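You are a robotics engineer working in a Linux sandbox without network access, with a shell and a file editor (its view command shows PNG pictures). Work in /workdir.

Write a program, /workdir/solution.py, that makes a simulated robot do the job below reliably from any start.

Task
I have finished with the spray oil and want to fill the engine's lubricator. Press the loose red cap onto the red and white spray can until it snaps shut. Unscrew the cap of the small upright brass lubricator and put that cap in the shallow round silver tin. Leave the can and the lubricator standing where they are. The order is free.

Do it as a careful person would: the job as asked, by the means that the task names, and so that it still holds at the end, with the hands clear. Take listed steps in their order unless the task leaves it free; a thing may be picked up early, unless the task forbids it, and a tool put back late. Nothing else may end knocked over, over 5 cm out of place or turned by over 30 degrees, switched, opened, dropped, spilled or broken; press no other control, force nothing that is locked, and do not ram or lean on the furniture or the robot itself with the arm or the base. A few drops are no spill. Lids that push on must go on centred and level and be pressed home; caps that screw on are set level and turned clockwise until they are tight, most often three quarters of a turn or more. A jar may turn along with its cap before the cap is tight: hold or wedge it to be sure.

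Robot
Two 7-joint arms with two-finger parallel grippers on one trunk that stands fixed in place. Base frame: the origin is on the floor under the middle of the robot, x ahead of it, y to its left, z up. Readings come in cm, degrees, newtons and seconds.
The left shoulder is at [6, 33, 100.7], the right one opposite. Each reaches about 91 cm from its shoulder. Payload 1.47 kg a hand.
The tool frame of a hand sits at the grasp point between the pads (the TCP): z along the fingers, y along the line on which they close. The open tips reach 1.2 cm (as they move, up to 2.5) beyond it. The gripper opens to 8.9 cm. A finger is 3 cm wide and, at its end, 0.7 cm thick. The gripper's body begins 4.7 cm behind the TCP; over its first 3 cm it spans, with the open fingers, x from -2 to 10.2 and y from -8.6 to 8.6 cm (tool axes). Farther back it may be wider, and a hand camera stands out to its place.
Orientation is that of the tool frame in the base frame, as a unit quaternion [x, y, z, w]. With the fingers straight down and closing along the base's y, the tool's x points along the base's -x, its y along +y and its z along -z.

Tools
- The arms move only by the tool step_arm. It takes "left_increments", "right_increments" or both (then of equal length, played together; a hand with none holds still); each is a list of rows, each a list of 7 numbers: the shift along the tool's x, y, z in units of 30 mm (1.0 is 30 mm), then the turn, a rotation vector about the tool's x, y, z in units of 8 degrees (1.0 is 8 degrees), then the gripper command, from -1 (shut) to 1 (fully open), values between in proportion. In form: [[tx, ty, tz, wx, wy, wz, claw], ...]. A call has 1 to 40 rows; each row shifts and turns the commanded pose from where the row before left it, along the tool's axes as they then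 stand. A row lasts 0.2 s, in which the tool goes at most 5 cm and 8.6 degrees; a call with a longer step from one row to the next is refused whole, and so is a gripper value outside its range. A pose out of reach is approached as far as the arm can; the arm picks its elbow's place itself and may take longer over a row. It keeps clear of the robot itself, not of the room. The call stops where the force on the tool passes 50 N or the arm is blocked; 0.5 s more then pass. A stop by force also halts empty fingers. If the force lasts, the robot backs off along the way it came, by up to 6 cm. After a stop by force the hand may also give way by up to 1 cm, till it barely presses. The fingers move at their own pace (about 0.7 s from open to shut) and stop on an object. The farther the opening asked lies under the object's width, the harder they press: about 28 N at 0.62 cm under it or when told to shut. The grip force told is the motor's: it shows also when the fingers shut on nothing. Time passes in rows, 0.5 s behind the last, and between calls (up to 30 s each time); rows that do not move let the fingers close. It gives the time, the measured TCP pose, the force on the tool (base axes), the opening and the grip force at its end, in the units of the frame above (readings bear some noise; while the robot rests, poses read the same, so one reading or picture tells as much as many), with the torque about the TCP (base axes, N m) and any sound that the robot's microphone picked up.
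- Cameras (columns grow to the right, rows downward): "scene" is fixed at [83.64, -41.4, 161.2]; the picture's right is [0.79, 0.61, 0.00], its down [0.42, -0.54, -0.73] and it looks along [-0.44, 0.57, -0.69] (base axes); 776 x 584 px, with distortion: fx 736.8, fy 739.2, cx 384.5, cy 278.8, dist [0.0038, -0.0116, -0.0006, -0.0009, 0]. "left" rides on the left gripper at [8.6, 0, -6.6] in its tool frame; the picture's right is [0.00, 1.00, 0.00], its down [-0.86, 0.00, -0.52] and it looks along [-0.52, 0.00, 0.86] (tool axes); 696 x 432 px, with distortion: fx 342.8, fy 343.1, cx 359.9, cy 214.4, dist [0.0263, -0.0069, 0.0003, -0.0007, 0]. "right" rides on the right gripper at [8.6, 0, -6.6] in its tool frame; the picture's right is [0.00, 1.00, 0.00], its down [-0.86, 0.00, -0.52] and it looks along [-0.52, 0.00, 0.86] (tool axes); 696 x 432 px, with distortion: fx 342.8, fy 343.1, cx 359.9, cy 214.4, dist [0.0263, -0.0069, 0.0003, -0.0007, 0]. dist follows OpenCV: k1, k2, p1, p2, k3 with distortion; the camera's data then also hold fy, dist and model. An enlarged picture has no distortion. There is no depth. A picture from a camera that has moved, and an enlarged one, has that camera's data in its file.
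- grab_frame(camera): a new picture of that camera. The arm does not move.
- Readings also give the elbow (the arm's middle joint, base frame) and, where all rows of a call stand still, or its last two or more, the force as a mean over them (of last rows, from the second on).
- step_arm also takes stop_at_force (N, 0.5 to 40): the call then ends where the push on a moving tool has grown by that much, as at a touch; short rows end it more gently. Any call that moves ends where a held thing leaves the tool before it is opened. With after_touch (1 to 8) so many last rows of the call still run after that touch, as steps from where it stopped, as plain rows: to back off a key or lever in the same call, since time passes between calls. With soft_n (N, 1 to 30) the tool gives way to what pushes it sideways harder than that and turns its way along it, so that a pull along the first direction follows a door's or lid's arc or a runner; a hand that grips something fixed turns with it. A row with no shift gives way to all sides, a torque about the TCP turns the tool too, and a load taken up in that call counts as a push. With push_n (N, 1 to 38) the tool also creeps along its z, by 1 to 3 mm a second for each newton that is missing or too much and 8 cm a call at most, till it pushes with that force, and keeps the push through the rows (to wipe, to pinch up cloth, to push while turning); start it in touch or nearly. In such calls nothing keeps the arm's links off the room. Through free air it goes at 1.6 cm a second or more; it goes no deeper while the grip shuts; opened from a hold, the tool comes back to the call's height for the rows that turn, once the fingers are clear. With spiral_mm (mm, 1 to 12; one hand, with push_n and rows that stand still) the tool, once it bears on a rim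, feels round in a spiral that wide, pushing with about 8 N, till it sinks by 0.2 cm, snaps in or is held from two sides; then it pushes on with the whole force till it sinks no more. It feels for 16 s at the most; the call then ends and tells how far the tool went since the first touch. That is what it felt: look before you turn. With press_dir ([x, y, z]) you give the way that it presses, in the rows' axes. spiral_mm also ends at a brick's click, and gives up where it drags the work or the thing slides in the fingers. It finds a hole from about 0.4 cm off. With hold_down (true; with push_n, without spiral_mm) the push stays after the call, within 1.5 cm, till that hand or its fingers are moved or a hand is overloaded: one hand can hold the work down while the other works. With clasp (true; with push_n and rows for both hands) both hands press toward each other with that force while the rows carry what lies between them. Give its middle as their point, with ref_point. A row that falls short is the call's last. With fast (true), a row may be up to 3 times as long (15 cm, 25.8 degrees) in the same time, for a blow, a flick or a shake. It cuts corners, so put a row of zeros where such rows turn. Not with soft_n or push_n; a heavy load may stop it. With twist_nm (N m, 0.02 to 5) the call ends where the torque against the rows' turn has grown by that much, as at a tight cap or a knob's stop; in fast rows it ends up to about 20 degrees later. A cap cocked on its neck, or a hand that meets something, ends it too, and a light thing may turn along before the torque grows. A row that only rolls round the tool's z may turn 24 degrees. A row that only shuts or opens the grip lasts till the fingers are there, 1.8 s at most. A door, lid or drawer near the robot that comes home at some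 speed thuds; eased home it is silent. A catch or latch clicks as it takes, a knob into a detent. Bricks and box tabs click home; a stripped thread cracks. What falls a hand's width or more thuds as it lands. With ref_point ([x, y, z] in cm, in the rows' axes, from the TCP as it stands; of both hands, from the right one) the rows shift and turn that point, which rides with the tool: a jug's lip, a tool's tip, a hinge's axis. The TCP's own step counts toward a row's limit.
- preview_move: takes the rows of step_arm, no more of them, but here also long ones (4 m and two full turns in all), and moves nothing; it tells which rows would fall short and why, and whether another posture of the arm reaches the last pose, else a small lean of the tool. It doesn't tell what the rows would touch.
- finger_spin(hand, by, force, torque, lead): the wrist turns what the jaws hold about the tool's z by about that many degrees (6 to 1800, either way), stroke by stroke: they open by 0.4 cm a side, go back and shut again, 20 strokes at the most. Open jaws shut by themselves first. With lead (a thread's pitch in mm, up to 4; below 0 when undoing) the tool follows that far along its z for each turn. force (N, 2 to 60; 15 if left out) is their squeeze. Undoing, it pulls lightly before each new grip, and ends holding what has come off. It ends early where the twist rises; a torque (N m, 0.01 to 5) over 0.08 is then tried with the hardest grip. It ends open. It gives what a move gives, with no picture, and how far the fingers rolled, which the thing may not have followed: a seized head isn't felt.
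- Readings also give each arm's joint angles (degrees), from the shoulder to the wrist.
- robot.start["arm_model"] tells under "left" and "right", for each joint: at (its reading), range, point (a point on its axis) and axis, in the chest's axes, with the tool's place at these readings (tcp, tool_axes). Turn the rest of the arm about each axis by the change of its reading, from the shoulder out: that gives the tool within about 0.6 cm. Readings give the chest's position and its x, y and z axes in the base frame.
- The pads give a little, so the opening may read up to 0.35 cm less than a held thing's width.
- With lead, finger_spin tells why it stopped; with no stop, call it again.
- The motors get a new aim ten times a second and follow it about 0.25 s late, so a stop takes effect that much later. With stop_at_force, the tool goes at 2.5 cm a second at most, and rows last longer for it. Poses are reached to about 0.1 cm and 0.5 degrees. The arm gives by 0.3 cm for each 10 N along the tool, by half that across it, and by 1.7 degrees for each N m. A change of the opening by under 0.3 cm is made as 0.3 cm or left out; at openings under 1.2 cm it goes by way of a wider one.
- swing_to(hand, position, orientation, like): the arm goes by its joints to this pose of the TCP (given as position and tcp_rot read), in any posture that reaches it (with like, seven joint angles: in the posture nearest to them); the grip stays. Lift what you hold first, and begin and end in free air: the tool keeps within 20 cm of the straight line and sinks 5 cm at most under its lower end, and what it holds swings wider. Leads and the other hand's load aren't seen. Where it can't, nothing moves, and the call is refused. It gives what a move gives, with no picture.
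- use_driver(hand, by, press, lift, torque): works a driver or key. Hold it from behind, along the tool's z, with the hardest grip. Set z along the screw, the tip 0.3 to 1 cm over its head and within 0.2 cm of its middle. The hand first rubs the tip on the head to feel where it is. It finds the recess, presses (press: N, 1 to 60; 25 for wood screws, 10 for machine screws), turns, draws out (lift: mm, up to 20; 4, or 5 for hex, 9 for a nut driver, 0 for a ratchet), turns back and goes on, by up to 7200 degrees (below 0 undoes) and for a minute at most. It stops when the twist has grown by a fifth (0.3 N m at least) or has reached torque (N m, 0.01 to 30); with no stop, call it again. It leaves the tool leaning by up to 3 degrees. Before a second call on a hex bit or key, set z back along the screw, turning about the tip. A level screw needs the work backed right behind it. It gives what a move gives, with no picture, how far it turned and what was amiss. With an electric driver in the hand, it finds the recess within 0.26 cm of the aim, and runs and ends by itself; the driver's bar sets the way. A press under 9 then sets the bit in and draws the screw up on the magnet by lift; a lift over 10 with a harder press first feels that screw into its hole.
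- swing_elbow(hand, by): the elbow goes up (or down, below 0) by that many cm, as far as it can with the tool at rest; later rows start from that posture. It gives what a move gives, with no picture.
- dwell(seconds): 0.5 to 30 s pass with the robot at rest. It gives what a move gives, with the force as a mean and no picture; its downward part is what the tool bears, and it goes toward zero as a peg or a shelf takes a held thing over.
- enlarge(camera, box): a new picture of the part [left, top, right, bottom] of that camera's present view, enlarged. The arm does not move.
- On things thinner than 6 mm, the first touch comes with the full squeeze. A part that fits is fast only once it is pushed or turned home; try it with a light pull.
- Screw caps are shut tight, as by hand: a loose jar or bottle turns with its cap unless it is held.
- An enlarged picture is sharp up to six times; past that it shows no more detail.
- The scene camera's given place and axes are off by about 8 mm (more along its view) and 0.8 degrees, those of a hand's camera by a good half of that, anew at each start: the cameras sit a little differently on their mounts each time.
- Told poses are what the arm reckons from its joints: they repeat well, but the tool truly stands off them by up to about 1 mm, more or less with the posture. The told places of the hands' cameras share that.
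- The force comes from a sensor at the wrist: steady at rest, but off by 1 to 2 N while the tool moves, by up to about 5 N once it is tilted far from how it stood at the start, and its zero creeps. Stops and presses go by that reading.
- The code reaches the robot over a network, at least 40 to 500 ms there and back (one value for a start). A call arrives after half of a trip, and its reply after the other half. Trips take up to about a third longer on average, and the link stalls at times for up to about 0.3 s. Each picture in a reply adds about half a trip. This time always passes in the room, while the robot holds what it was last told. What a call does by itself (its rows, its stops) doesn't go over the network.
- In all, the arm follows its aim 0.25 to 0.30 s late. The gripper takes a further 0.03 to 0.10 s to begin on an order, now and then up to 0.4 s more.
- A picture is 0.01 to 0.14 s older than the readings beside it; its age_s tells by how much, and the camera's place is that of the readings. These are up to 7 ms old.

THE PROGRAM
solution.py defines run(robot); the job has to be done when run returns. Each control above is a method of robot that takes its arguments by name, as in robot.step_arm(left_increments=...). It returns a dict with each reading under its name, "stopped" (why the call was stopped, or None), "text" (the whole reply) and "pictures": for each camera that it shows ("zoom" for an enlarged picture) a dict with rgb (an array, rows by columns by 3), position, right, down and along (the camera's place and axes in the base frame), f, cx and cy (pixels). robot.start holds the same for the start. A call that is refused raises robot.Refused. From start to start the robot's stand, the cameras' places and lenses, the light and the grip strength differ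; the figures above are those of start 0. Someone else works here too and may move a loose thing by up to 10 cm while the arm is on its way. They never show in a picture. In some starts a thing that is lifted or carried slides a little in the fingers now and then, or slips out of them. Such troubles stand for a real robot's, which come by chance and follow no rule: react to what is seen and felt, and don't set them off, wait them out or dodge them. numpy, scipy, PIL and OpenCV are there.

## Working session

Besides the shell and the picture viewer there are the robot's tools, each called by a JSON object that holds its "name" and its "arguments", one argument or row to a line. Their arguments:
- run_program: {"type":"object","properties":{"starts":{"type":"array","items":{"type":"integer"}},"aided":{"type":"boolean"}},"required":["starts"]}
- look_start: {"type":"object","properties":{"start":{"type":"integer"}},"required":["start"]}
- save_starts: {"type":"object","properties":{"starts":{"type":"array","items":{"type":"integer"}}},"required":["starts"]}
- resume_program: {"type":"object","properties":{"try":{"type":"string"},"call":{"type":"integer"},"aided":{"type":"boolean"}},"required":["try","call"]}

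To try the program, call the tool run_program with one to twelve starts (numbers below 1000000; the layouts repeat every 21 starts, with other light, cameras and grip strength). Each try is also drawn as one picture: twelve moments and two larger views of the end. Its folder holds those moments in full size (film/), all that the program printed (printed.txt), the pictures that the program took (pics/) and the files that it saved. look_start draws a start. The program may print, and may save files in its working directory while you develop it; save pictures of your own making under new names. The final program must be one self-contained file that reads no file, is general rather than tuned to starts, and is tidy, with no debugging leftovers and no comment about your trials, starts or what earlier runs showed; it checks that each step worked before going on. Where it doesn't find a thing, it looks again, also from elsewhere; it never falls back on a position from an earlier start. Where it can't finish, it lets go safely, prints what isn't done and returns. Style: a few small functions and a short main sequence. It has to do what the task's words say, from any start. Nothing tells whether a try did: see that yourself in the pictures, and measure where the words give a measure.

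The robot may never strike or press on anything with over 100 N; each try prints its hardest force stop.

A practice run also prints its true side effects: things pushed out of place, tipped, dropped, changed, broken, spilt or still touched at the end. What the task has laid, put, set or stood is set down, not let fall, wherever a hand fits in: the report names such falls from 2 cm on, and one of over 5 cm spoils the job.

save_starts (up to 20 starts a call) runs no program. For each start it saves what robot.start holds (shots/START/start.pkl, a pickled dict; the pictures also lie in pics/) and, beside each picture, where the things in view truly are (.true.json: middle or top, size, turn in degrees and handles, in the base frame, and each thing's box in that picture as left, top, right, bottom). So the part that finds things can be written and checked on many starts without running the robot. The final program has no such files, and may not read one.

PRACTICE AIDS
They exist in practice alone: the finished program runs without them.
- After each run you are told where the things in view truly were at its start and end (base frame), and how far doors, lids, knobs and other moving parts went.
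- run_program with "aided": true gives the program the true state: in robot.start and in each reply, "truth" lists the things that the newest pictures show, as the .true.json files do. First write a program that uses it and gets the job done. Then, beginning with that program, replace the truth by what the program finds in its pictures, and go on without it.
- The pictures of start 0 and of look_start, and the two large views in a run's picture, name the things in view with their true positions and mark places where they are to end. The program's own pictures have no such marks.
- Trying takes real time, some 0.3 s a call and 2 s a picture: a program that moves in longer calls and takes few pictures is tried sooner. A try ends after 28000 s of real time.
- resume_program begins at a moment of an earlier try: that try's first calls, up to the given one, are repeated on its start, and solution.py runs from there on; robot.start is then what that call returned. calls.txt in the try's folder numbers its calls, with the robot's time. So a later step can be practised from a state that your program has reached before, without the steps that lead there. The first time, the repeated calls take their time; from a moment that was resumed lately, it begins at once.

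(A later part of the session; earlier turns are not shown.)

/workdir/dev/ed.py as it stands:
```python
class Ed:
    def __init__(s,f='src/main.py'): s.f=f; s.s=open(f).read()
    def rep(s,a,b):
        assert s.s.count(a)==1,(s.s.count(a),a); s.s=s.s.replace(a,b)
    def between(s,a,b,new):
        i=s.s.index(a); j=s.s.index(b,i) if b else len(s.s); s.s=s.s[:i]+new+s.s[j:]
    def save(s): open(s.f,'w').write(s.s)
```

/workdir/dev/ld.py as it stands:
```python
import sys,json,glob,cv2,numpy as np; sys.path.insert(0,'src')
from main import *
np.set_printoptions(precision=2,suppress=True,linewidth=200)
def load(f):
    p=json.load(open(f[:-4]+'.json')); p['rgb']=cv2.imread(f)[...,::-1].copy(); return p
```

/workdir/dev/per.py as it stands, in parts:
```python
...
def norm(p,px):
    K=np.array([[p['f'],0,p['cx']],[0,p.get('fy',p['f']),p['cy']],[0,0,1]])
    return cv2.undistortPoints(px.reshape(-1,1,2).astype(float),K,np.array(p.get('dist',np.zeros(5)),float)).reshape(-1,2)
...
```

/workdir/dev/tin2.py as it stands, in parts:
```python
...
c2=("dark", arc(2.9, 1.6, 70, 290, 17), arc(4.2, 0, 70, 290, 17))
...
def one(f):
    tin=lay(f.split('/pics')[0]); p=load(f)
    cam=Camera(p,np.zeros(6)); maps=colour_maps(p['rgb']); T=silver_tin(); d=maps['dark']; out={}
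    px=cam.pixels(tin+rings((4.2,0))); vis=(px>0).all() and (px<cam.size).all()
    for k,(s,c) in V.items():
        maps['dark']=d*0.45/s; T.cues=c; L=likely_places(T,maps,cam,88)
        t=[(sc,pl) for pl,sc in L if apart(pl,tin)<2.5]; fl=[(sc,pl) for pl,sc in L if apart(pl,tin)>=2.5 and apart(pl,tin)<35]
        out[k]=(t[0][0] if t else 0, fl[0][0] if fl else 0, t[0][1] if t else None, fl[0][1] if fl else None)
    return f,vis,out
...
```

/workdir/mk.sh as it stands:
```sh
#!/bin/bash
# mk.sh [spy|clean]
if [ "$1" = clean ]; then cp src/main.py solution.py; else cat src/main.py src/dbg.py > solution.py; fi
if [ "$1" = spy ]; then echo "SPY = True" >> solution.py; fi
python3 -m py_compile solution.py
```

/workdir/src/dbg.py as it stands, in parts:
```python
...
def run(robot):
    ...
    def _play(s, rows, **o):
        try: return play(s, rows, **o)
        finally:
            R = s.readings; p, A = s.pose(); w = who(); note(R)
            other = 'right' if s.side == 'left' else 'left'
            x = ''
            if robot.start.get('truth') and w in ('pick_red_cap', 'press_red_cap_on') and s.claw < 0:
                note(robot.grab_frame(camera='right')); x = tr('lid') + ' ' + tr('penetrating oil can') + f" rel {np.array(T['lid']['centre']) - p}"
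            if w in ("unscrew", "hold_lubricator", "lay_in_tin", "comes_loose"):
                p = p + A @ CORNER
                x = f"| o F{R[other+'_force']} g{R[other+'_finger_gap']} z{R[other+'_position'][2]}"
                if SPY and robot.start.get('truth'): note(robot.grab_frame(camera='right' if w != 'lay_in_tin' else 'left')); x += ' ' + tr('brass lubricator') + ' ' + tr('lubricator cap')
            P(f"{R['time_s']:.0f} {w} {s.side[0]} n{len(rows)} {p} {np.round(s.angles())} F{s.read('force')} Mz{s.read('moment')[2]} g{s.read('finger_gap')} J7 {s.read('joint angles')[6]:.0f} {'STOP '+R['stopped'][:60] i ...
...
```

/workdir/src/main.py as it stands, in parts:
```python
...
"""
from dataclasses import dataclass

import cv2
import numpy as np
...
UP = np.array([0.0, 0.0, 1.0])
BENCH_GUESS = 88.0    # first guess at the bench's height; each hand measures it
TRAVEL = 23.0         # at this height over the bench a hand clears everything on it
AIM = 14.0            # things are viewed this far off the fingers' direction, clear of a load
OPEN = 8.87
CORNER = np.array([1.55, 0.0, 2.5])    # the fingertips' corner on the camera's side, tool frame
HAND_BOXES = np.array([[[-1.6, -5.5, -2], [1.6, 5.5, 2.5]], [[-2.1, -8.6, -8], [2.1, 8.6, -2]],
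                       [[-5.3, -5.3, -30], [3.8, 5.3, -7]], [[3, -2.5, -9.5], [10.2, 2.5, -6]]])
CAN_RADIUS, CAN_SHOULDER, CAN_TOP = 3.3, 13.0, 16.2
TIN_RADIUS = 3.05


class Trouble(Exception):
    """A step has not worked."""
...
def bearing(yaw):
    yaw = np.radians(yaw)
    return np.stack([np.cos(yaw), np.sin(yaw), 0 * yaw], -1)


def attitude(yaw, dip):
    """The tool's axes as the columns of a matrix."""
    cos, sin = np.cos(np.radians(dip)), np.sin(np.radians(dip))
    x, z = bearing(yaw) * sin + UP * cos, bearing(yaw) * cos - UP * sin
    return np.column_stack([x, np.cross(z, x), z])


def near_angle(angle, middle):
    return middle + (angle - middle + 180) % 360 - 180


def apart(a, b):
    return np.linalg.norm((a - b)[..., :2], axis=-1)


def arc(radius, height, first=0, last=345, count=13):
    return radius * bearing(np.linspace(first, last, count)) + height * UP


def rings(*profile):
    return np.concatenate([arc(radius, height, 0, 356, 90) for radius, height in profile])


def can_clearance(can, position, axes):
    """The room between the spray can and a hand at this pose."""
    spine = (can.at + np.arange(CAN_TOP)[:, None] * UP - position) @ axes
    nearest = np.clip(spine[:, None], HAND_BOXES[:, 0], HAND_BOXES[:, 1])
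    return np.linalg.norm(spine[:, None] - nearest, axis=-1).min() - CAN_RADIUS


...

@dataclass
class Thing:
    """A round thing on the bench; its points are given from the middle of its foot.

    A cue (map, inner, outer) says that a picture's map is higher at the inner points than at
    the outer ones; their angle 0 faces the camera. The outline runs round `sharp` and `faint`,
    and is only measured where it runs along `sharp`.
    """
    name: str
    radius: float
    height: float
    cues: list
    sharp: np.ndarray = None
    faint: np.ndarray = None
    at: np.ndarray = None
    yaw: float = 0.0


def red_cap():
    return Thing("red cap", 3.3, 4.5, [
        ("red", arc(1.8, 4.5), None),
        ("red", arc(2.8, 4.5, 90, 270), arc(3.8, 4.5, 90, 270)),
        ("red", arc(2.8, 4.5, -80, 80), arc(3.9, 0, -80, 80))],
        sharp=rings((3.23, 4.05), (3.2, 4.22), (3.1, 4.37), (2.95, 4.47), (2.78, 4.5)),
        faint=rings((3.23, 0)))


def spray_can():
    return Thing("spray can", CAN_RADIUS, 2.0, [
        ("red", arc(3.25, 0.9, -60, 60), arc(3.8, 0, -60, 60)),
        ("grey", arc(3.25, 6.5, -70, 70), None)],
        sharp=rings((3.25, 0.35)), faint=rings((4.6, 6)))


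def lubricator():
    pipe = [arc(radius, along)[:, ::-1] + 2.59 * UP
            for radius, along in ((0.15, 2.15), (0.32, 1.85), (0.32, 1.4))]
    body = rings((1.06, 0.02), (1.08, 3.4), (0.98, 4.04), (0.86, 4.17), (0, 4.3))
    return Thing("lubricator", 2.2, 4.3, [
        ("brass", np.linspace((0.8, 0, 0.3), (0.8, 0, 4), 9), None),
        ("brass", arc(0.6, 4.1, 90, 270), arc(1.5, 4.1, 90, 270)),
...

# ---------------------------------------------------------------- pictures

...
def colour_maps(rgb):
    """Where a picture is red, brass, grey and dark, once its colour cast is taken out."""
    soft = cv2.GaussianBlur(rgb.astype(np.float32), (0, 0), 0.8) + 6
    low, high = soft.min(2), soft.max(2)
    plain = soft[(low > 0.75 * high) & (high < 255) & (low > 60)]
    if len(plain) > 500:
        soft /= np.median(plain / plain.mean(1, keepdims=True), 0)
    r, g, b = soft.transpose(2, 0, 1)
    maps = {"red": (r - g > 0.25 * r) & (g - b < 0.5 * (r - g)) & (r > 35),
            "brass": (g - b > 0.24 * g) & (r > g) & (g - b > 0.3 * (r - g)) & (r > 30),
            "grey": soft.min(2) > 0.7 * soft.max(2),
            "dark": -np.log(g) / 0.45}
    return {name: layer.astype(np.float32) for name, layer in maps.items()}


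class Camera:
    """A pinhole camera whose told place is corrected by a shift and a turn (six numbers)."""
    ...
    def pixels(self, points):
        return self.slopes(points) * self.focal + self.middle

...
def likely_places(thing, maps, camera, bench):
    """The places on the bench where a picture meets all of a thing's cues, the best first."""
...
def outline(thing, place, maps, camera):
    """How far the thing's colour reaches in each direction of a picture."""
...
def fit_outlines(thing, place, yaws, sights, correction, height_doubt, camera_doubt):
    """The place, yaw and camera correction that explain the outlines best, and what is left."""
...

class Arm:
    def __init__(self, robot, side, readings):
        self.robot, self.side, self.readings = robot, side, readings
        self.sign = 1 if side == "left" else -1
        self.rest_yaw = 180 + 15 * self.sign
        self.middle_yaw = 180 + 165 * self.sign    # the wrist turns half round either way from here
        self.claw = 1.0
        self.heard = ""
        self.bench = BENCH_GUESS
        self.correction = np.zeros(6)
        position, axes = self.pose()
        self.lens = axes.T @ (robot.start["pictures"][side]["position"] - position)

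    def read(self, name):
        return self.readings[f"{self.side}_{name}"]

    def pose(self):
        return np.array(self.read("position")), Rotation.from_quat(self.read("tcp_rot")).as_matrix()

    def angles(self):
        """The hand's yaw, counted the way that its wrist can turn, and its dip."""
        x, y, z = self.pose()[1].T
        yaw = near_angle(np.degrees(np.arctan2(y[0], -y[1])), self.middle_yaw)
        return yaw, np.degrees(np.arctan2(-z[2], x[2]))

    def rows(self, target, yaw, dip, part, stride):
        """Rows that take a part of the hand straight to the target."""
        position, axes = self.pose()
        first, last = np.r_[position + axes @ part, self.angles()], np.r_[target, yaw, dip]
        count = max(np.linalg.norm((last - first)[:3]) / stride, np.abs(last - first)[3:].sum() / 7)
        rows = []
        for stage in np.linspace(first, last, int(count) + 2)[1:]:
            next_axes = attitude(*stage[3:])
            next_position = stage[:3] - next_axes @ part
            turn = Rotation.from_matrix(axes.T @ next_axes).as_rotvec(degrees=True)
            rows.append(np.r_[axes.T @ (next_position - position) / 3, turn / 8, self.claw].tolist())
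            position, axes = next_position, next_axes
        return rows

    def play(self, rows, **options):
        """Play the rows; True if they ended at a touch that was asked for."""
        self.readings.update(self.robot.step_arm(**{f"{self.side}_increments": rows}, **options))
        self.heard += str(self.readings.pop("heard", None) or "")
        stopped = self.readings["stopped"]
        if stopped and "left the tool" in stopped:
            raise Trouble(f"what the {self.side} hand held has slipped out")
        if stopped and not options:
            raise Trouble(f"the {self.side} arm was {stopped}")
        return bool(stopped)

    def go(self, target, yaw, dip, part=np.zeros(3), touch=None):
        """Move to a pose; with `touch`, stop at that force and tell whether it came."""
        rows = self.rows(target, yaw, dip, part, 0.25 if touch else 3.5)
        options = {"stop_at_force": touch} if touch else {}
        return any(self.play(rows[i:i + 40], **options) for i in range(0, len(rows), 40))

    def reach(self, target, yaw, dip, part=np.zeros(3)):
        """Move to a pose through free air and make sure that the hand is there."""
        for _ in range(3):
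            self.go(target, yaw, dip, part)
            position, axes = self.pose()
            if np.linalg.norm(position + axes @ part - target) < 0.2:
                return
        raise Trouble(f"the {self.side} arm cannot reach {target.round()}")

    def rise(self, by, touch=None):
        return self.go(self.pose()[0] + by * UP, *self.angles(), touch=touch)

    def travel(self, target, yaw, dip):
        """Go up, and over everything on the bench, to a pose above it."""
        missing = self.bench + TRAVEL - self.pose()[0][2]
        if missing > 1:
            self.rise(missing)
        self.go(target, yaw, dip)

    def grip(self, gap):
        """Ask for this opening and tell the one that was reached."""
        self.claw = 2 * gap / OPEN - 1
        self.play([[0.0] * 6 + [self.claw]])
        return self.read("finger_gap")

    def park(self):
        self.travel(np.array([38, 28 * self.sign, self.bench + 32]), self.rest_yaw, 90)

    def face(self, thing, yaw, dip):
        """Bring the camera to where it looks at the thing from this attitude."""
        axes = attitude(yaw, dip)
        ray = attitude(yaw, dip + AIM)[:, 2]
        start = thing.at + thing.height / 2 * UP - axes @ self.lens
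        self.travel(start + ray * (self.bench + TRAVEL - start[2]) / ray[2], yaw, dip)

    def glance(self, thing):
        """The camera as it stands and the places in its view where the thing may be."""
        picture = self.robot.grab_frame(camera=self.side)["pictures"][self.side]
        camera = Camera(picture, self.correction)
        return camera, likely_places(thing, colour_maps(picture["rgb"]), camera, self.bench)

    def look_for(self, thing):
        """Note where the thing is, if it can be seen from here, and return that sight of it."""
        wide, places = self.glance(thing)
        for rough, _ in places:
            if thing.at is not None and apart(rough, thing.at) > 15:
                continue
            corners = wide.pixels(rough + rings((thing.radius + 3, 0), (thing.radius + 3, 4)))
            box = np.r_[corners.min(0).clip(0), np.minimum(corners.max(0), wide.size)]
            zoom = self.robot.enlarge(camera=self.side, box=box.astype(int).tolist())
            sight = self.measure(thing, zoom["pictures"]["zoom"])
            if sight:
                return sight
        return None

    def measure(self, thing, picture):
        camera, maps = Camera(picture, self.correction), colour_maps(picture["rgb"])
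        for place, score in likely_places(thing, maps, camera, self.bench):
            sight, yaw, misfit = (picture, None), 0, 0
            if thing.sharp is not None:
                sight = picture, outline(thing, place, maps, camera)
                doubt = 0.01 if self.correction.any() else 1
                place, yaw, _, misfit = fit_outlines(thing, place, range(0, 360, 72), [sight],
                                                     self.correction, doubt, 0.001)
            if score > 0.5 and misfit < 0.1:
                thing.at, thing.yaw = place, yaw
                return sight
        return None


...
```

```bash
cd /workdir && python3 - <<'E'
s=open('dev/tin2.py').read()
i=s.index("V={"); j=s.index("\n",i)
s=s[:i]+'''f1=("dim", arc(2.0, 0.1, 60, 300), arc(4.2,0,60,300))
f2=("dim", arc(0.8, 0.1), arc(4.2,0))
c2d=("dim",)+c2[1:]
w=("dark", arc(2.9,1.3,110,250,17), arc(1.0,0.1,110,250,17))
n=("dark", arc(2.8, 1.3, 100, 260, 17), arc(4.0, 1.6, 100, 260, 17))
V={'old':(0.45,[c1,c2]+G),'a':(0.45,[c1,f1,f2]+G),'b':(0.45,[c1,c1,f1,f2]+G),'c':(0.45,[c1,n,f1,f2]+G),'d':(0.45,[c1,c2d,f1,f2]+G)}'''+s[j:]
s=s.replace("d=maps['dark'];","d=maps['dark']; maps['dim']=d*3;")
open('dev/tin2.py','w').write(s)
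E
python3 dev/tin2.py
```

```text
old 119 [0.51 0.51 0.57 0.62] [0.54 0.52 0.47 0.47 0.46 0.45 0.45 0.41] shift [0. 0. 0.]
a 119 [0.36 0.41 0.51 0.7 ] [0.62 0.6  0.59 0.57 0.54 0.54 0.54 0.51] shift [0.38 0.75 0.88]
b 119 [0.35 0.4  0.48 0.66] [0.47 0.45 0.41 0.41 0.4  0.39 0.37 0.36] shift [0.31 0.74 0.86]
c 119 [0.32 0.41 0.5  0.67] [0.56 0.5  0.47 0.46 0.45 0.45 0.44 0.41] shift [0.34 0.74 0.86]
d 119 [0.   0.   0.   0.42] [0.4  0.39 0.38 0.37 0.36 0.35 0.34 0.33] shift [0.19 0.68 0.78]
shots/29/pics/000_left.png [0.48, 0.61, 0.6, 0.61, 0.35]
shots/7/pics/000_left.png [0.47, 0.65, 0.61, 0.64, 0.37]
runs/016_start0/pics/384_left.png [0.31, 0.37, 0.0, 0.0, 0.0]
runs/016_start0/pics/387_left.png [0.0, 0.0, 0.0, 0.0, 0.0]
runs/017_start1/pics/270_left.png [0.47, 0.33, 0.33, 0.0, 0.0]
F runs/017_start14/pics/085_left.png 0.5589835848814011 [37.49 17.33 88.  ]
runs/017_start4/pics/265_left.png [0.42, 0.0, 0.0, 0.0, 0.0]
runs/017_start6/pics/076_left.png [0.49, 0.46, 0.44, 0.46, 0.0]
runs/017_start6/pics/266_left.png [0.34, 0.0, 0.0, 0.0, 0.0]
```

```bash
cd /workdir && python3 - <<'E'
s=open('dev/tin2.py').read()
i=s.index("V={"); j=s.index("\n",i)
s=s[:i]+'''f1=("dim", arc(2.0, 0.1, 100, 260), arc(3.5,1.6,100,260))
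f2=("dim", arc(1.0, 0.1, -80, 80), arc(3.8,0,-80,80))
f3=("dim", arc(1.8, 0.1, -80, 80), arc(3.8,0,-80,80))
f4=("dim", np.r_[arc(2.0, 0.1, 100, 260),arc(1.3, 0.1, -80, 80)], np.r_[arc(3.5,1.6,100,260),arc(3.8,0,-80,80)])
sd=("dim", np.r_[arc(2.9, 1.3, 75, 105,5),arc(2.9,1.3,255,285,5)], np.r_[arc(3.4,1.6,75,105,5),arc(3.4,1.6,255,285,5)])
V={'old':(0.45,[c1,c2]+G),'a':(0.45,[c1,f1,f2]+G),'b':(0.45,[c1,c1,f1,f2]+G),'c':(0.45,[c1,f1,f2,sd]+G),'d':(0.45,[c1,f1,f3]+G)}'''+s[j:]
open('dev/tin2.py','w').write(s)
E
python3 dev/tin2.py
```

```text
old 119 [0.51 0.51 0.57 0.62] [0.54 0.52 0.47 0.47 0.46 0.45 0.45 0.41] shift [0. 0. 0.]
a 119 [0.66 0.83 0.92 0.99] [0.76 0.76 0.75 0.61 0.57 0.57 0.55 0.54] shift [0.14 0.45 0.86]
b 119 [0.6  0.7  0.85 0.99] [0.58 0.58 0.56 0.47 0.47 0.46 0.42 0.42] shift [0.05 0.64 0.86]
c 119 [0.61 0.82 0.91 0.99] [0.52 0.5  0.49 0.47 0.47 0.46 0.46 0.45] shift [0.13 0.63 0.86]
d 119 [0.8  0.84 0.92 0.99] [0.76 0.76 0.75 0.57 0.54 0.51 0.5  0.49] shift [0.14 0.45 0.86]
shots/29/pics/000_left.png [0.48, 0.99, 0.98, 0.99, 0.99]
shots/7/pics/000_left.png [0.47, 0.94, 0.88, 0.94, 0.94]
runs/016_start0/pics/384_left.png [0.31, 0.58, 0.38, 0.58, 0.5]
runs/016_start0/pics/387_left.png [0.0, 0.0, 0.0, 0.37, 0.0]
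runs/017_start1/pics/270_left.png [0.47, 0.72, 0.65, 0.72, 0.81]
runs/017_start4/pics/265_left.png [0.42, 0.6, 0.58, 0.56, 0.66]
runs/017_start6/pics/076_left.png [0.49, 1.0, 0.99, 1.0, 1.0]
runs/017_start6/pics/266_left.png [0.34, 0.62, 0.57, 0.62, 0.7]
```

```bash
cd /workdir && cp src/main.py src/main_v1.py && python3 - <<'E'
import sys; sys.path.insert(0,'dev')
from ed import Ed
e=Ed()
e.rep("from dataclasses import dataclass\n","from dataclasses import dataclass\nfrom functools import partial\n")
e.rep("CAN_RADIUS, CAN_SHOULDER, CAN_TOP = 3.3, 13.0, 16.2\nTIN_RADIUS = 3.05\n","CAN_SHOULDER, CAN_TOP = 13.0, 16.2\n")
e.rep("axis=-1).min() - CAN_RADIUS","axis=-1).min() - can.radius")
e.between("@dataclass","# ---------------------------------------------------------------- pictures",'''@dataclass
class Thing:
    """A round thing on the bench; its points are given from the middle of its foot.

    A cue (map, inner, outer) says that a picture's map is higher at the inner points than at
    the outer ones; their angle 0 faces the camera. The outline runs round `sharp` and `faint`,
    and is only measured where it runs along `sharp`.
    """
    name: str
    radius: float
    height: float
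    cues: list
    sharp: np.ndarray = None
    faint: np.ndarray = None
    least_score: float = 0.5
    most_misfit: float = 0.1
    at: np.ndarray = None
    yaw: float = 0.0


def red_cap():
    return Thing("red cap", 3.3, 4.6, [
        ("red", arc(1.8, 4.6), None),
        ("red", arc(2.8, 4.6, 90, 270), arc(3.8, 4.6, 90, 270)),
        ("red", arc(2.8, 4.6, -80, 80), arc(3.9, 0, -80, 80))],
        sharp=rings((3.23, 4.15), (3.2, 4.32), (3.1, 4.47), (2.95, 4.57), (2.78, 4.6)),
        faint=rings((3.23, 0)))


def spray_can():
    return Thing("spray can", 3.3, 2.0, [
        ("red", arc(3.25, 0.9, -60, 60), arc(3.8, 0, -60, 60)),
        ("grey", arc(3.25, 6.5, -70, 70), None)],
        sharp=rings((3.25, 0.35)), faint=rings((4.6, 6)))


def lubricator():
    pipe = [arc(radius, along)[:, ::-1] + 2.59 * UP
            for radius, along in ((0.15, 2.15), (0.32, 1.85), (0.32, 1.4))]
    body = rings((1.06, 0.02), (1.08, 3.4), (0.98, 4.04), (0.86, 4.17), (0, 4.3))
    return Thing("lubricator", 2.2, 4.3, [
        ("brass", np.linspace((0.8, 0, 0.3), (0.8, 0, 4), 9), None),
        ("brass", arc(0.6, 4.1, 90, 270), arc(1.5, 4.1, 90, 270)),
        ("brass", arc(0.6, 4.1, -90, 90), arc(1.6, 0, -90, 90))],
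        sharp=np.concatenate([body, *pipe]), faint=arc(0, 1), least_score=0.4)


def brass_cap():
    return Thing("lubricator's cap", 1.6, 1.1, [
        ("brass", arc(0.3, 0.6), None), ("brass", arc(0.6, 0.6), arc(1.6, 0.5)),
        ("grey", arc(1.7, 0.5), None)],
        sharp=rings((0.9, 0.1), (0.9, 0.9)), faint=arc(0, 0.5), most_misfit=0.3)


def silver_tin():
    sides = [0, 1, 2, -3, -2, -1]
    return Thing("tin", 3.05, 1.6, [
        ("dark", arc(2.9, 1.3, 100, 260, 17), arc(3.35, 1.6, 100, 260, 17)),
        ("dim", arc(2.0, 0.1, 100, 260), arc(3.5, 1.6, 100, 260)),
        ("dim", arc(1.0, 0.1, -80, 80), arc(3.8, 0, -80, 80)),
        ("dim", arc(2.9, 1.3, 75, 285, 15)[sides], arc(3.4, 1.6, 75, 285, 15)[sides]),
        ("grey", arc(2.0, 0.1), None), ("grey", arc(2.9, 1.3, 100, 260), None)],
        least_score=0.6)


''')
e.rep('''"""Where a picture is red, brass, grey and dark, once its colour cast is taken out."""''','''"""Where a picture is red, brass or grey without its colour cast, and how dark it is."""''')
e.rep('''"dark": -np.log(g) / 0.45}''','''"dark": -np.log(g) / 0.45, "dim": -np.log(g) / 0.15}''')
e.between("class Arm:",None,'''class Arm:
    def __init__(self, robot, side, readings):
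        self.robot, self.side, self.readings = robot, side, readings
        self.sign = 1 if side == "left" else -1
        self.middle_yaw = 180 + 165 * self.sign    # the wrist turns half round either way from here
        self.claw = 1.0
        self.heard = ""
        self.refuge = None    # while a thing is carried: a place, yaw and dip to set it down at
        self.bench = BENCH_GUESS
        self.correction = np.zeros(6)
        self.lens = (robot.start["pictures"][side]["position"] - self.point()) @ self.axes()

    def read(self, name):
        return self.readings[f"{self.side}_{name}"]

    def axes(self):
        return Rotation.from_quat(self.read("tcp_rot")).as_matrix()

    def point(self, part=TCP):
        return self.read("position") + self.axes() @ part

    def angles(self):
        """The hand's yaw, counted the way that its wrist can turn, and its dip."""
        x, y, z = self.axes().T
        yaw = near_angle(np.degrees(np.arctan2(y[0], -y[1])), self.middle_yaw)
        return yaw, np.degrees(np.arctan2(-z[2], x[2]))

    def rows(self, target, yaw, dip, part, stride):
        """Rows that take a part of the hand straight to the target."""
        position, axes = self.point(), self.axes()
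        first, last = np.r_[self.point(part), self.angles()], np.r_[target, yaw, dip]
        count = max(np.linalg.norm((last - first)[:3]) / stride, np.abs(last - first)[3:].sum() / 7)
        rows = []
        for stage in np.linspace(first, last, int(count) + 2)[1:]:
            next_axes = attitude(*stage[3:])
            next_position = stage[:3] - next_axes @ part
            turn = Rotation.from_matrix(axes.T @ next_axes).as_rotvec(degrees=True)
            rows.append(np.r_[(next_position - position) @ axes / 3, turn / 8, self.claw].tolist())
            position, axes = next_position, next_axes
        return rows

    def play(self, rows, **options):
        """Play the rows; True if they ended at a touch that was asked for."""
        self.readings.update(self.robot.step_arm(**{f"{self.side}_increments": rows}, **options))
        self.heard += str(self.readings.pop("heard", None) or "")
        stopped = self.readings["stopped"] or ""
        if "left the tool" in stopped or self.refuge and self.read("finger_gap") < 0.5:
            self.refuge = None
            raise Trouble("a thing has slipped out of the fingers")
        if stopped and not options:
            raise Trouble(f"the {self.side} arm was {stopped}")
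        return bool(stopped)

    def go(self, target, yaw, dip, part=TCP, touch=None):
        """Move to a pose; with `touch`, stop at that force and tell whether it came."""
        rows = self.rows(target, yaw, dip, part, 0.25 if touch else 3.5)
        options = {"stop_at_force": touch} if touch else {}
        return any(self.play(rows[i:i + 40], **options) for i in range(0, len(rows), 40))

    def reach(self, target, yaw, dip, part=TCP):
        """Move to a pose through free air and make sure that the hand is there."""
        for _ in range(4):
            self.go(target, yaw, dip, part)
            if np.linalg.norm(self.point(part) - target) < 0.25:
                return
        raise Trouble(f"the {self.side} arm cannot reach {target.round()}")

    def rise(self, by):
        self.go(self.point() + by * UP, *self.angles())

    def rise_to(self, height):
        if self.point()[2] < height - 1:
            self.rise(height - self.point()[2])

    def park(self, yaw=None):
        """Go up and back to a place before the shoulder, where every yaw is within reach."""
        self.rise_to(self.bench + TRAVEL)
        yaw = np.clip(yaw or self.angles()[0], self.middle_yaw - 140, self.middle_yaw + 140)
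        self.go(np.array([40, 34 * self.sign, self.bench + 30]), yaw, 90)

    def travel(self, target, yaw, dip):
        """Go up first and then across; for a wide turn, go by way of the parking place."""
        self.rise_to(min(target[2], self.bench + TRAVEL))
        if abs(yaw - self.angles()[0]) > 130:
            self.park()
            self.park(yaw)
        self.go(target, yaw, dip)

    def touch_down(self, spot, yaw, dip):
        """Lower the fingertips' corner to the spot, where the hand should just meet the bench."""
        self.go(spot - 0.9 * UP, yaw, dip, CORNER, touch=2.5)
        if abs((self.point(CORNER) - spot)[2]) > 0.7:
            raise Trouble(f"the {self.side} fingers did not meet the bench where they should")

    def grip(self, gap):
        """Ask for this opening and tell the one that was reached."""
        self.claw = 2 * min(gap / OPEN, 1) - 1
        self.play([[0.0] * 6 + [self.claw]])
        return self.read("finger_gap")

    def release(self, by):
        self.refuge = None
        self.grip(self.read("finger_gap") + by)

    def face(self, thing, yaw, dip, height=TRAVEL):
        """Bring the camera to where it looks at the thing from this attitude."""
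        ray = attitude(yaw, dip + AIM)[:, 2]
        start = thing.at + thing.height / 2 * UP - attitude(yaw, dip) @ self.lens
        self.travel(start + ray * (self.bench + height - start[2]) / ray[2], yaw, dip)

    def glance(self, thing):
        """The camera as it stands and the places in its view where the thing may be."""
        picture = self.robot.grab_frame(camera=self.side)["pictures"][self.side]
        camera = Camera(picture, self.correction)
        return camera, likely_places(thing, colour_maps(picture["rgb"]), camera, self.bench)

    def look_for(self, thing):
        """Note where the thing is, if it can be seen from here, and return that sight of it."""
        wide, places = self.glance(thing)
        for rough, _ in places:
            if thing.at is not None and apart(rough, thing.at) > 20:
                continue
            corners = wide.pixels(rough + rings((thing.radius + 3, 0), (thing.radius + 3, 4)))
            box = np.r_[corners.min(0).clip(0), np.minimum(corners.max(0), wide.size)]
            zoom = self.robot.enlarge(camera=self.side, box=box.astype(int).tolist())
            sight = self.measure(thing, zoom["pictures"]["zoom"])
            if sight:
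                return sight
        return None

    def measure(self, thing, picture):
        camera, maps = Camera(picture, self.correction), colour_maps(picture["rgb"])
        for place, score in likely_places(thing, maps, camera, self.bench):
            sight, yaw, misfit = (picture, None), 0, 0
            if thing.sharp is not None:
                sight = picture, outline(thing, place, maps, camera)
                doubt = 0.01 if self.correction.any() else 1
                place, yaw, _, misfit = fit_outlines(thing, place, range(0, 360, 72), [sight],
                                                     self.correction, doubt, 0.001)
            if score > thing.least_score and misfit < thing.most_misfit:
                thing.at, thing.yaw = place, yaw
                return sight
        return None


# ---------------------------------------------------------------- finding things

def search(arm, thing):
    """Look for the thing from one place after another; True if it is seen."""
    for x, y, dip in ((48, 18, 100), (42, 3, 110), (55, 8, 90), (52, 32, 90), (42, 15, 80)):
        arm.travel(np.array([x, y * arm.sign, arm.bench + 32]), 180 + 15 * arm.sign, dip)
        if arm.look_for(thing):
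            return True
    return False


def find(arm, *things):
    for thing in things:
        if not search(arm, thing):
            raise Trouble(f"the {thing.name} is not to be seen")


def locate(arm, thing, yaw, dip):
    """Measure the thing's place from close by, following it if it has been moved."""
    for _ in range(4):
        expected = thing.at
        arm.face(thing, yaw, dip)
        sight = arm.look_for(thing)
        if not sight:
            find(arm, thing)
            yaw += 35 * np.sign(arm.middle_yaw - yaw)
        elif apart(thing.at, expected) < 3:
            return sight
    raise Trouble(f"the {thing.name} cannot be measured")


def calibrate(arm, thing, views):
    """Look at a thing from all round to learn how the camera sits and how high the bench is."""
    sights = [locate(arm, thing, yaw, dip) for yaw, dip in views]
    place, yaw, correction, misfit = fit_outlines(thing, thing.at, [thing.yaw], sights,
                                                  np.zeros(6), 5, 0.45)
    if misfit > 0.08:
        raise Trouble(f"the views of the {thing.name} do not agree")
    thing.at, thing.yaw, arm.correction, arm.bench = place, yaw, correction, place[2]


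def check_it_has_stayed(arm, thing):
    """A last look before a touch: the thing is still where the hand is going."""
    if not any(apart(place, thing.at) < 0.8 for place, _ in arm.glance(thing)[1]):
        raise Trouble(f"the {thing.name} is no longer where it was")


# ---------------------------------------------------------------- the spray can

CAP_GRIP = 3.5    # the red cap is held this far over its lower edge
CAP_YAW, CAP_DIP = -125, 110


def pick_up_red_cap(arm, cap, can):
    def room(yaw):
        return min(2, can_clearance(can, cap.at + CAP_GRIP * UP, attitude(yaw, CAP_DIP)))
    arm.grip(OPEN)
    locate(arm, cap, CAP_YAW, CAP_DIP)
    spot, yaw = cap.at + CAP_GRIP * UP, max(range(CAP_YAW, 170, 20), key=room)
    arm.travel(cap.at + TRAVEL * UP, yaw, CAP_DIP)
    arm.reach(spot + 5 * UP, yaw, CAP_DIP)
    check_it_has_stayed(arm, cap)
    if arm.go(spot, yaw, CAP_DIP, touch=5):
        raise Trouble("a finger met something beside the red cap")
    if not 5.3 < arm.grip(0) < 6.9:
        raise Trouble("the fingers missed the red cap")
    arm.refuge = cap.at, yaw, CAP_DIP


def press_red_cap_on(arm, can):
    """Press the cap home in the grip and, if it has not snapped, again with the fingertips."""
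    locate(arm, can, CAP_YAW, CAP_DIP)
    seat = can.at + (CAN_SHOULDER + CAP_GRIP) * UP
    arm.travel(can.at + TRAVEL * UP, CAP_YAW, CAP_DIP)
    arm.reach(seat + 4 * UP, CAP_YAW, CAP_DIP)
    arm.heard = ""
    met = arm.go(seat - 1.5 * UP, CAP_YAW, CAP_DIP, touch=3)
    if not met or arm.point()[2] > seat[2] + 1.2:
        raise Trouble("the red cap does not come down on the can's shoulder")
    arm.go(seat - 2 * UP, CAP_YAW, CAP_DIP, touch=22)
    arm.release(OPEN)
    if "snap" not in arm.heard:
        arm.rise(6)
        arm.grip(2)
        arm.reach(seat + 2.5 * UP, CAP_YAW, CAP_DIP, CORNER)
        arm.go(seat - UP, CAP_YAW, CAP_DIP, CORNER, touch=32)
        arm.rise(2)
    if "snap" not in arm.heard:
        raise Trouble("the red cap has not snapped on")


def cap_the_can(arm, cap, can):
    find(arm, can, cap)
    if not arm.correction.any():
        calibrate(arm, cap, [(165, 115), (130, 90), (20, 70), (-50, 90), (CAP_YAW, CAP_DIP)])
    locate(arm, can, CAP_YAW, CAP_DIP)
    pick_up_red_cap(arm, cap, can)
    press_red_cap_on(arm, can)


# ---------------------------------------------------------------- the lubricator

HOLD_DIP, TURN_DIP = 23, 120    # the hands lean apart, so that both fit on the small lubricator
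STROKE = 22                     # the turning hand swings this far to either side
TIN_YAW, TIN_DIP = 505, 108


def hold_lubricator(arm, body, can):
    """Take the body by its flanges, with its pipe between the fingers, and keep it down."""
    def room(yaw):
        hand = body.at - 2 * bearing(yaw) + 2 * UP
        return min(1, can_clearance(can, hand, attitude(yaw, HOLD_DIP)))
    arm.grip(4.5)
    locate(arm, can, 140, 110)
    yaws = near_angle(body.yaw + 180, 45) + np.linspace(-29, 29, 5)
    yaw = max(sorted(yaws, key=lambda y: abs(y - 45)), key=room)
    spot = body.at + 1.2 * bearing(yaw) + 2.8 * UP
    arm.go(spot + TRAVEL * UP, yaw, HOLD_DIP, CORNER)
    arm.reach(spot + 5 * UP, yaw, HOLD_DIP, CORNER)
    check_it_has_stayed(arm, body)
    arm.touch_down(spot, yaw, HOLD_DIP)
    arm.rise(0.1)
    if not 1.8 < arm.grip(0) < 2.4:
        raise Trouble("the fingers missed the lubricator")
    arm.rise(-0.8)


def comes_loose(arm, unloaded):
    """Pull lightly upward: a cap that is off its thread follows and takes no force."""
    for _ in range(4):
        arm.rise(0.4)
        if arm.read("force")[2] < unloaded - 2.5:
            return False
    return True


def unscrew(arm, body, yaw):
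    """Turn the cap stroke by stroke until a light pull takes it off."""
    def pose(swing, lift):
        spot = body.at + 0.3 * bearing(yaw + swing) + (height + lift) * UP
        return spot, yaw + swing, TURN_DIP, CORNER
    height = 3.5
    arm.grip(3.2)
    arm.face(body, yaw, 100)
    if not arm.look_for(body):
        check_it_has_stayed(arm, body)
    arm.go(*pose(-STROKE, TRAVEL - 6))
    for _ in range(40):
        arm.grip(3.2)
        arm.reach(*pose(-STROKE, 1.0))
        unloaded = arm.read("force")[2]
        arm.go(*pose(-STROKE, 0))
        gap = arm.grip(0)
        if gap < 1.8:
            raise Trouble("the fingers missed the lubricator's cap")
        if gap > 2.12:    # they have caught the flange under the cap
            height += 0.1
            continue
        arm.go(*pose(STROKE, 0))
        if comes_loose(arm, unloaded):
            return
    raise Trouble("the lubricator's cap does not come off")


def take_cap_off(left, right, body, can):
    locate(left, body, 490, 112)
    left.park()
    hold_lubricator(right, body, can)
    yaw = right.angles()[0] + 360
    unscrew(left, body, yaw)
    aside = body.at + 8 * bearing(yaw)
    left.refuge = aside, TIN_YAW, TIN_DIP
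    left.rise(2)
    left.go(aside + 7 * UP, *left.angles(), CORNER)
    withdraw(right)


def pick_up_brass_cap(arm, cap, body, tin):
    def room(yaw):
        tips = cap.at + 2 * bearing(np.array([yaw - 90, yaw + 90]))
        return min(2.5, *(apart(tips, other.at).min() - other.radius for other in (body, tin)))
    arm.grip(3.4)
    yaw = max((TIN_YAW, 475, 445, 205, 235), key=room)
    spot = cap.at + 0.8 * bearing(yaw) + 0.3 * UP
    arm.travel(spot + TRAVEL * UP, yaw, TIN_DIP)
    arm.reach(spot + 5 * UP, yaw, TIN_DIP, CORNER)
    arm.touch_down(spot, yaw, TIN_DIP)
    arm.rise(0.1)
    if not 0.8 < arm.grip(0) < 2.4:
        raise Trouble("the fingers missed the lubricator's cap")
    arm.refuge = cap.at, yaw, TIN_DIP


def lay_in_tin(arm, tin):
    arm.face(tin, TIN_YAW, TIN_DIP, height=10)
    if not arm.look_for(tin):
        locate(arm, tin, TIN_YAW, TIN_DIP)
    spot = tin.at + 0.8 * bearing(TIN_YAW) + 0.5 * UP
    arm.reach(spot + 5.5 * UP, TIN_YAW, TIN_DIP, CORNER)
    arm.touch_down(spot, TIN_YAW, TIN_DIP)
    arm.release(0.6)


def lies_in_tin(arm, cap, tin):
    locate(arm, tin, TIN_YAW, TIN_DIP)
    locate(arm, cap, TIN_YAW, TIN_DIP)
    return apart(cap.at, tin.at) < 2.4


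def open_the_lubricator(left, right, body, cap, tin, can):
    if not left.correction.any():
        find(left, tin, body)
        calibrate(left, body, [(195, 120), (230, 90), (340, 70), (400, 90), (490, 112)])
    if cap.at is None or not search(left, cap):
        locate(left, tin, TIN_YAW, TIN_DIP)
        cap.at = body.at
        take_cap_off(left, right, body, can)
    elif lies_in_tin(left, cap, tin):
        return
    else:
        pick_up_brass_cap(left, cap, body, tin)
    lay_in_tin(left, tin)
    cap.at = tin.at
    if not lies_in_tin(left, cap, tin):
        raise Trouble("the lubricator's cap has missed the tin")


# ---------------------------------------------------------------- the job

def withdraw(*arms):
    """Set down whatever is carried, let go and take the hands away."""
    for arm in arms:
        if arm.refuge:
            place, yaw, dip = arm.refuge
            arm.travel(place + TRAVEL * UP, yaw, dip)
            arm.go(place, yaw, dip, touch=3)
        arm.release(2)
        arm.park()


def attempt(robot, lack, *steps):
    """Run the steps, and begin them again if one fails; if it is no use, tell what is lacking."""
    for _ in range(5):
        try:
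            for step in steps:
                step()
            return
        except (Trouble, robot.Refused) as trouble:
            print(f"Trouble: {trouble}")
    print(f"Not done: {lack}")


def run(robot):
    readings = dict(robot.start)
    left, right = Arm(robot, "left", readings), Arm(robot, "right", readings)
    can, clear = spray_can(), partial(withdraw, left, right)
    attempt(robot, "the red cap is not snapped onto the spray can",
            clear, partial(cap_the_can, right, red_cap(), can))
    attempt(robot, "the lubricator's cap is not in the tin", clear,
            partial(open_the_lubricator, left, right, lubricator(), brass_cap(), silver_tin(), can))
    attempt(robot, "the hands are not clear", clear)
''')
e.rep("OPEN = 8.87\n","OPEN = 8.87\nTCP = np.zeros(3)\n")
e.rep("    locate(arm, can, 140, 110)\n","    find(arm, can)\n")
e.save()
d=Ed('src/dbg.py')
d.rep("p, A = s.pose()","p, A = s.point(), s.axes()")
d.rep("('pick_red_cap', 'press_red_cap_on')","('pick_up_red_cap', 'press_red_cap_on')")
d.rep('''"lay_in_tin", "comes_loose"''','''"lay_in_tin", "comes_loose", "pick_up_brass_cap"''')
d.save()
E
./mk.sh; awk 'length>100' src/main.py; python3 - <<'E'
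import sys; sys.path.insert(0,'/workdir/dev'); sys.path.insert(0,'/workdir/src')
from main import *
can=spray_can(); can.at=np.array([57.5,-5,88]); b=np.array([57.5,15,88])
for y in (47,54,61,75,90,105,119): print(y, round(can_clearance(can,b-2*bearing(y)+2*UP,attitude(y,23)),2))
E
```

```text
47 3.42
54 3.16
61 1.1
75 -3.3
90 -3.3
105 -3.3
119 1.1
```

```bash
cd /workdir && python3 - <<'E'
import sys; sys.path.insert(0,'dev')
from ed import Ed
e=Ed()
e.rep("return min(1, can_clearance(can, hand","return min(0.2, can_clearance(can, hand")
e.save()
E
./mk.sh
```

```text
(no output)
```

{"name": "run_program", "arguments": {
  "starts": [2,14,6],
  "aided": true
}}

```text
start 2: the program ran to its end; ended at 536 s after 282 calls; force stops 0; side effects: none; picture: runs/018_start2/film.png
truly, at the start (base frame, cm): penetrating oil can middle [62.5, -5.0, 96.1], turned -90.0 degrees; brass lubricator middle [62.5, 14.4, 89.7], turned -90.0 degrees; lubricator cap middle [62.5, 15.0, 91.8], turned -90.0 degrees
truly, at the end (base frame, cm): penetrating oil can middle [62.5, -4.9, 96.1], turned -90.0 degrees; brass lubricator middle [62.4, 14.7, 89.7], turned -102.0 degrees; lubricator cap middle [62.5, 15.2, 91.8], turned -102.0 degrees; lid middle [62.5, -4.9, 103.3], turned -91.0 degrees
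truly, parts that move: pump strap liner turns from 0 (shut) to 360 (open) degrees: 0 at the start, 0 to 0 on the way, 0 at the end
Trouble: the right arm was stopped in row 1 (right hand): the arm was blocked (forearm on something outside); the commanded pose is now the measured one
Trouble: the right fingers did not meet the bench where they should
Trouble: the right fingers did not meet the bench where they should
Trouble: the right fingers did not meet the bench where they should
Trouble: the right arm was stopped in row 1 (right hand): the arm was blocked (forearm on something outside); the commanded pose is now the measured one
Not done: the lubricator's cap is not in the tin

start 14: the program ran to its end; ended at 407 s after 242 calls; force stops 0; side effects: none; picture: runs/018_start14/film.png
truly, at the start (base frame, cm): penetrating oil can middle [57.5, 0.0, 96.1], turned -90.0 degrees; brass lubricator middle [57.5, 19.4, 89.7], turned -90.0 degrees; lid middle [59.0, -12.0, 90.3], turned -90.0 degrees; lubricator cap middle [57.5, 20.0, 91.8], turned -90.0 degrees
truly, at the end (base frame, cm): penetrating oil can middle [57.5, 0.0, 96.1], turned -90.0 degrees; brass lubricator middle [57.5, 19.5, 89.7], turned -97.0 degrees; lid middle [57.5, 0.0, 103.3], turned -91.0 degrees; lubricator cap middle [69.5, 26.0, 88.6], turned -5.0 degrees; 5 BA spanner middle [70.0, -33.0, 88.1], turned -20.0 degrees; nut tin middle [69.8, 25.8, 88.8], turned -90.0 degrees; 7 BA spanner middle [70.5, -36.5, 88.1], turned -8.0 degrees; oil brush middle [60.5, -58.5, 88.5], turned -78.0 degrees; second big end nut middle [73.9, 38.3, 88.9], turned -76.0 degrees

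start 6: the program ran to its end; ended at 774 s after 424 calls; force stops 0; side effects: none; picture: runs/018_start6/film.png
truly, at the start (base frame, cm): penetrating oil can middle [57.5, -5.0, 96.1], turned -90.0 degrees; brass lubricator middle [57.5, 14.4, 89.7], turned -90.0 degrees; lid middle [59.0, -17.0, 90.3], turned -90.0 degrees; lubricator cap middle [57.5, 15.0, 91.8], turned -90.0 degrees
truly, at the end (base frame, cm): penetrating oil can middle [57.5, -5.1, 96.1], turned -90.0 degrees; brass lubricator middle [57.8, 14.6, 89.7], turned -107.0 degrees; lid middle [57.5, -5.1, 103.3], turned -90.0 degrees; 5 BA spanner middle [70.0, -38.0, 88.1], turned -20.0 degrees; 7 BA spanner middle [70.5, -41.5, 88.1], turned -8.0 degrees; lubricator cap middle [69.7, 21.4, 88.6], turned -6.0 degrees; brass pump eccentric middle [71.0, -23.6, 89.0], turned 60.0 degrees; nut tin middle [69.7, 21.1, 88.8], turned -90.0 degrees; pump strap cap middle [71.0, -23.5, 88.4], turned -124.0 degrees; second big end nut middle [73.9, 33.3, 88.9], turned -76.0 degrees
Trouble: the right fingers did not meet the bench where they should
Trouble: the right fingers did not meet the bench where they should
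Trouble: the right fingers did not meet the bench where they should
Trouble: the right arm was stopped in row 1 (right hand): the arm was blocked (forearm on something outside); the commanded pose is now the measured one
```

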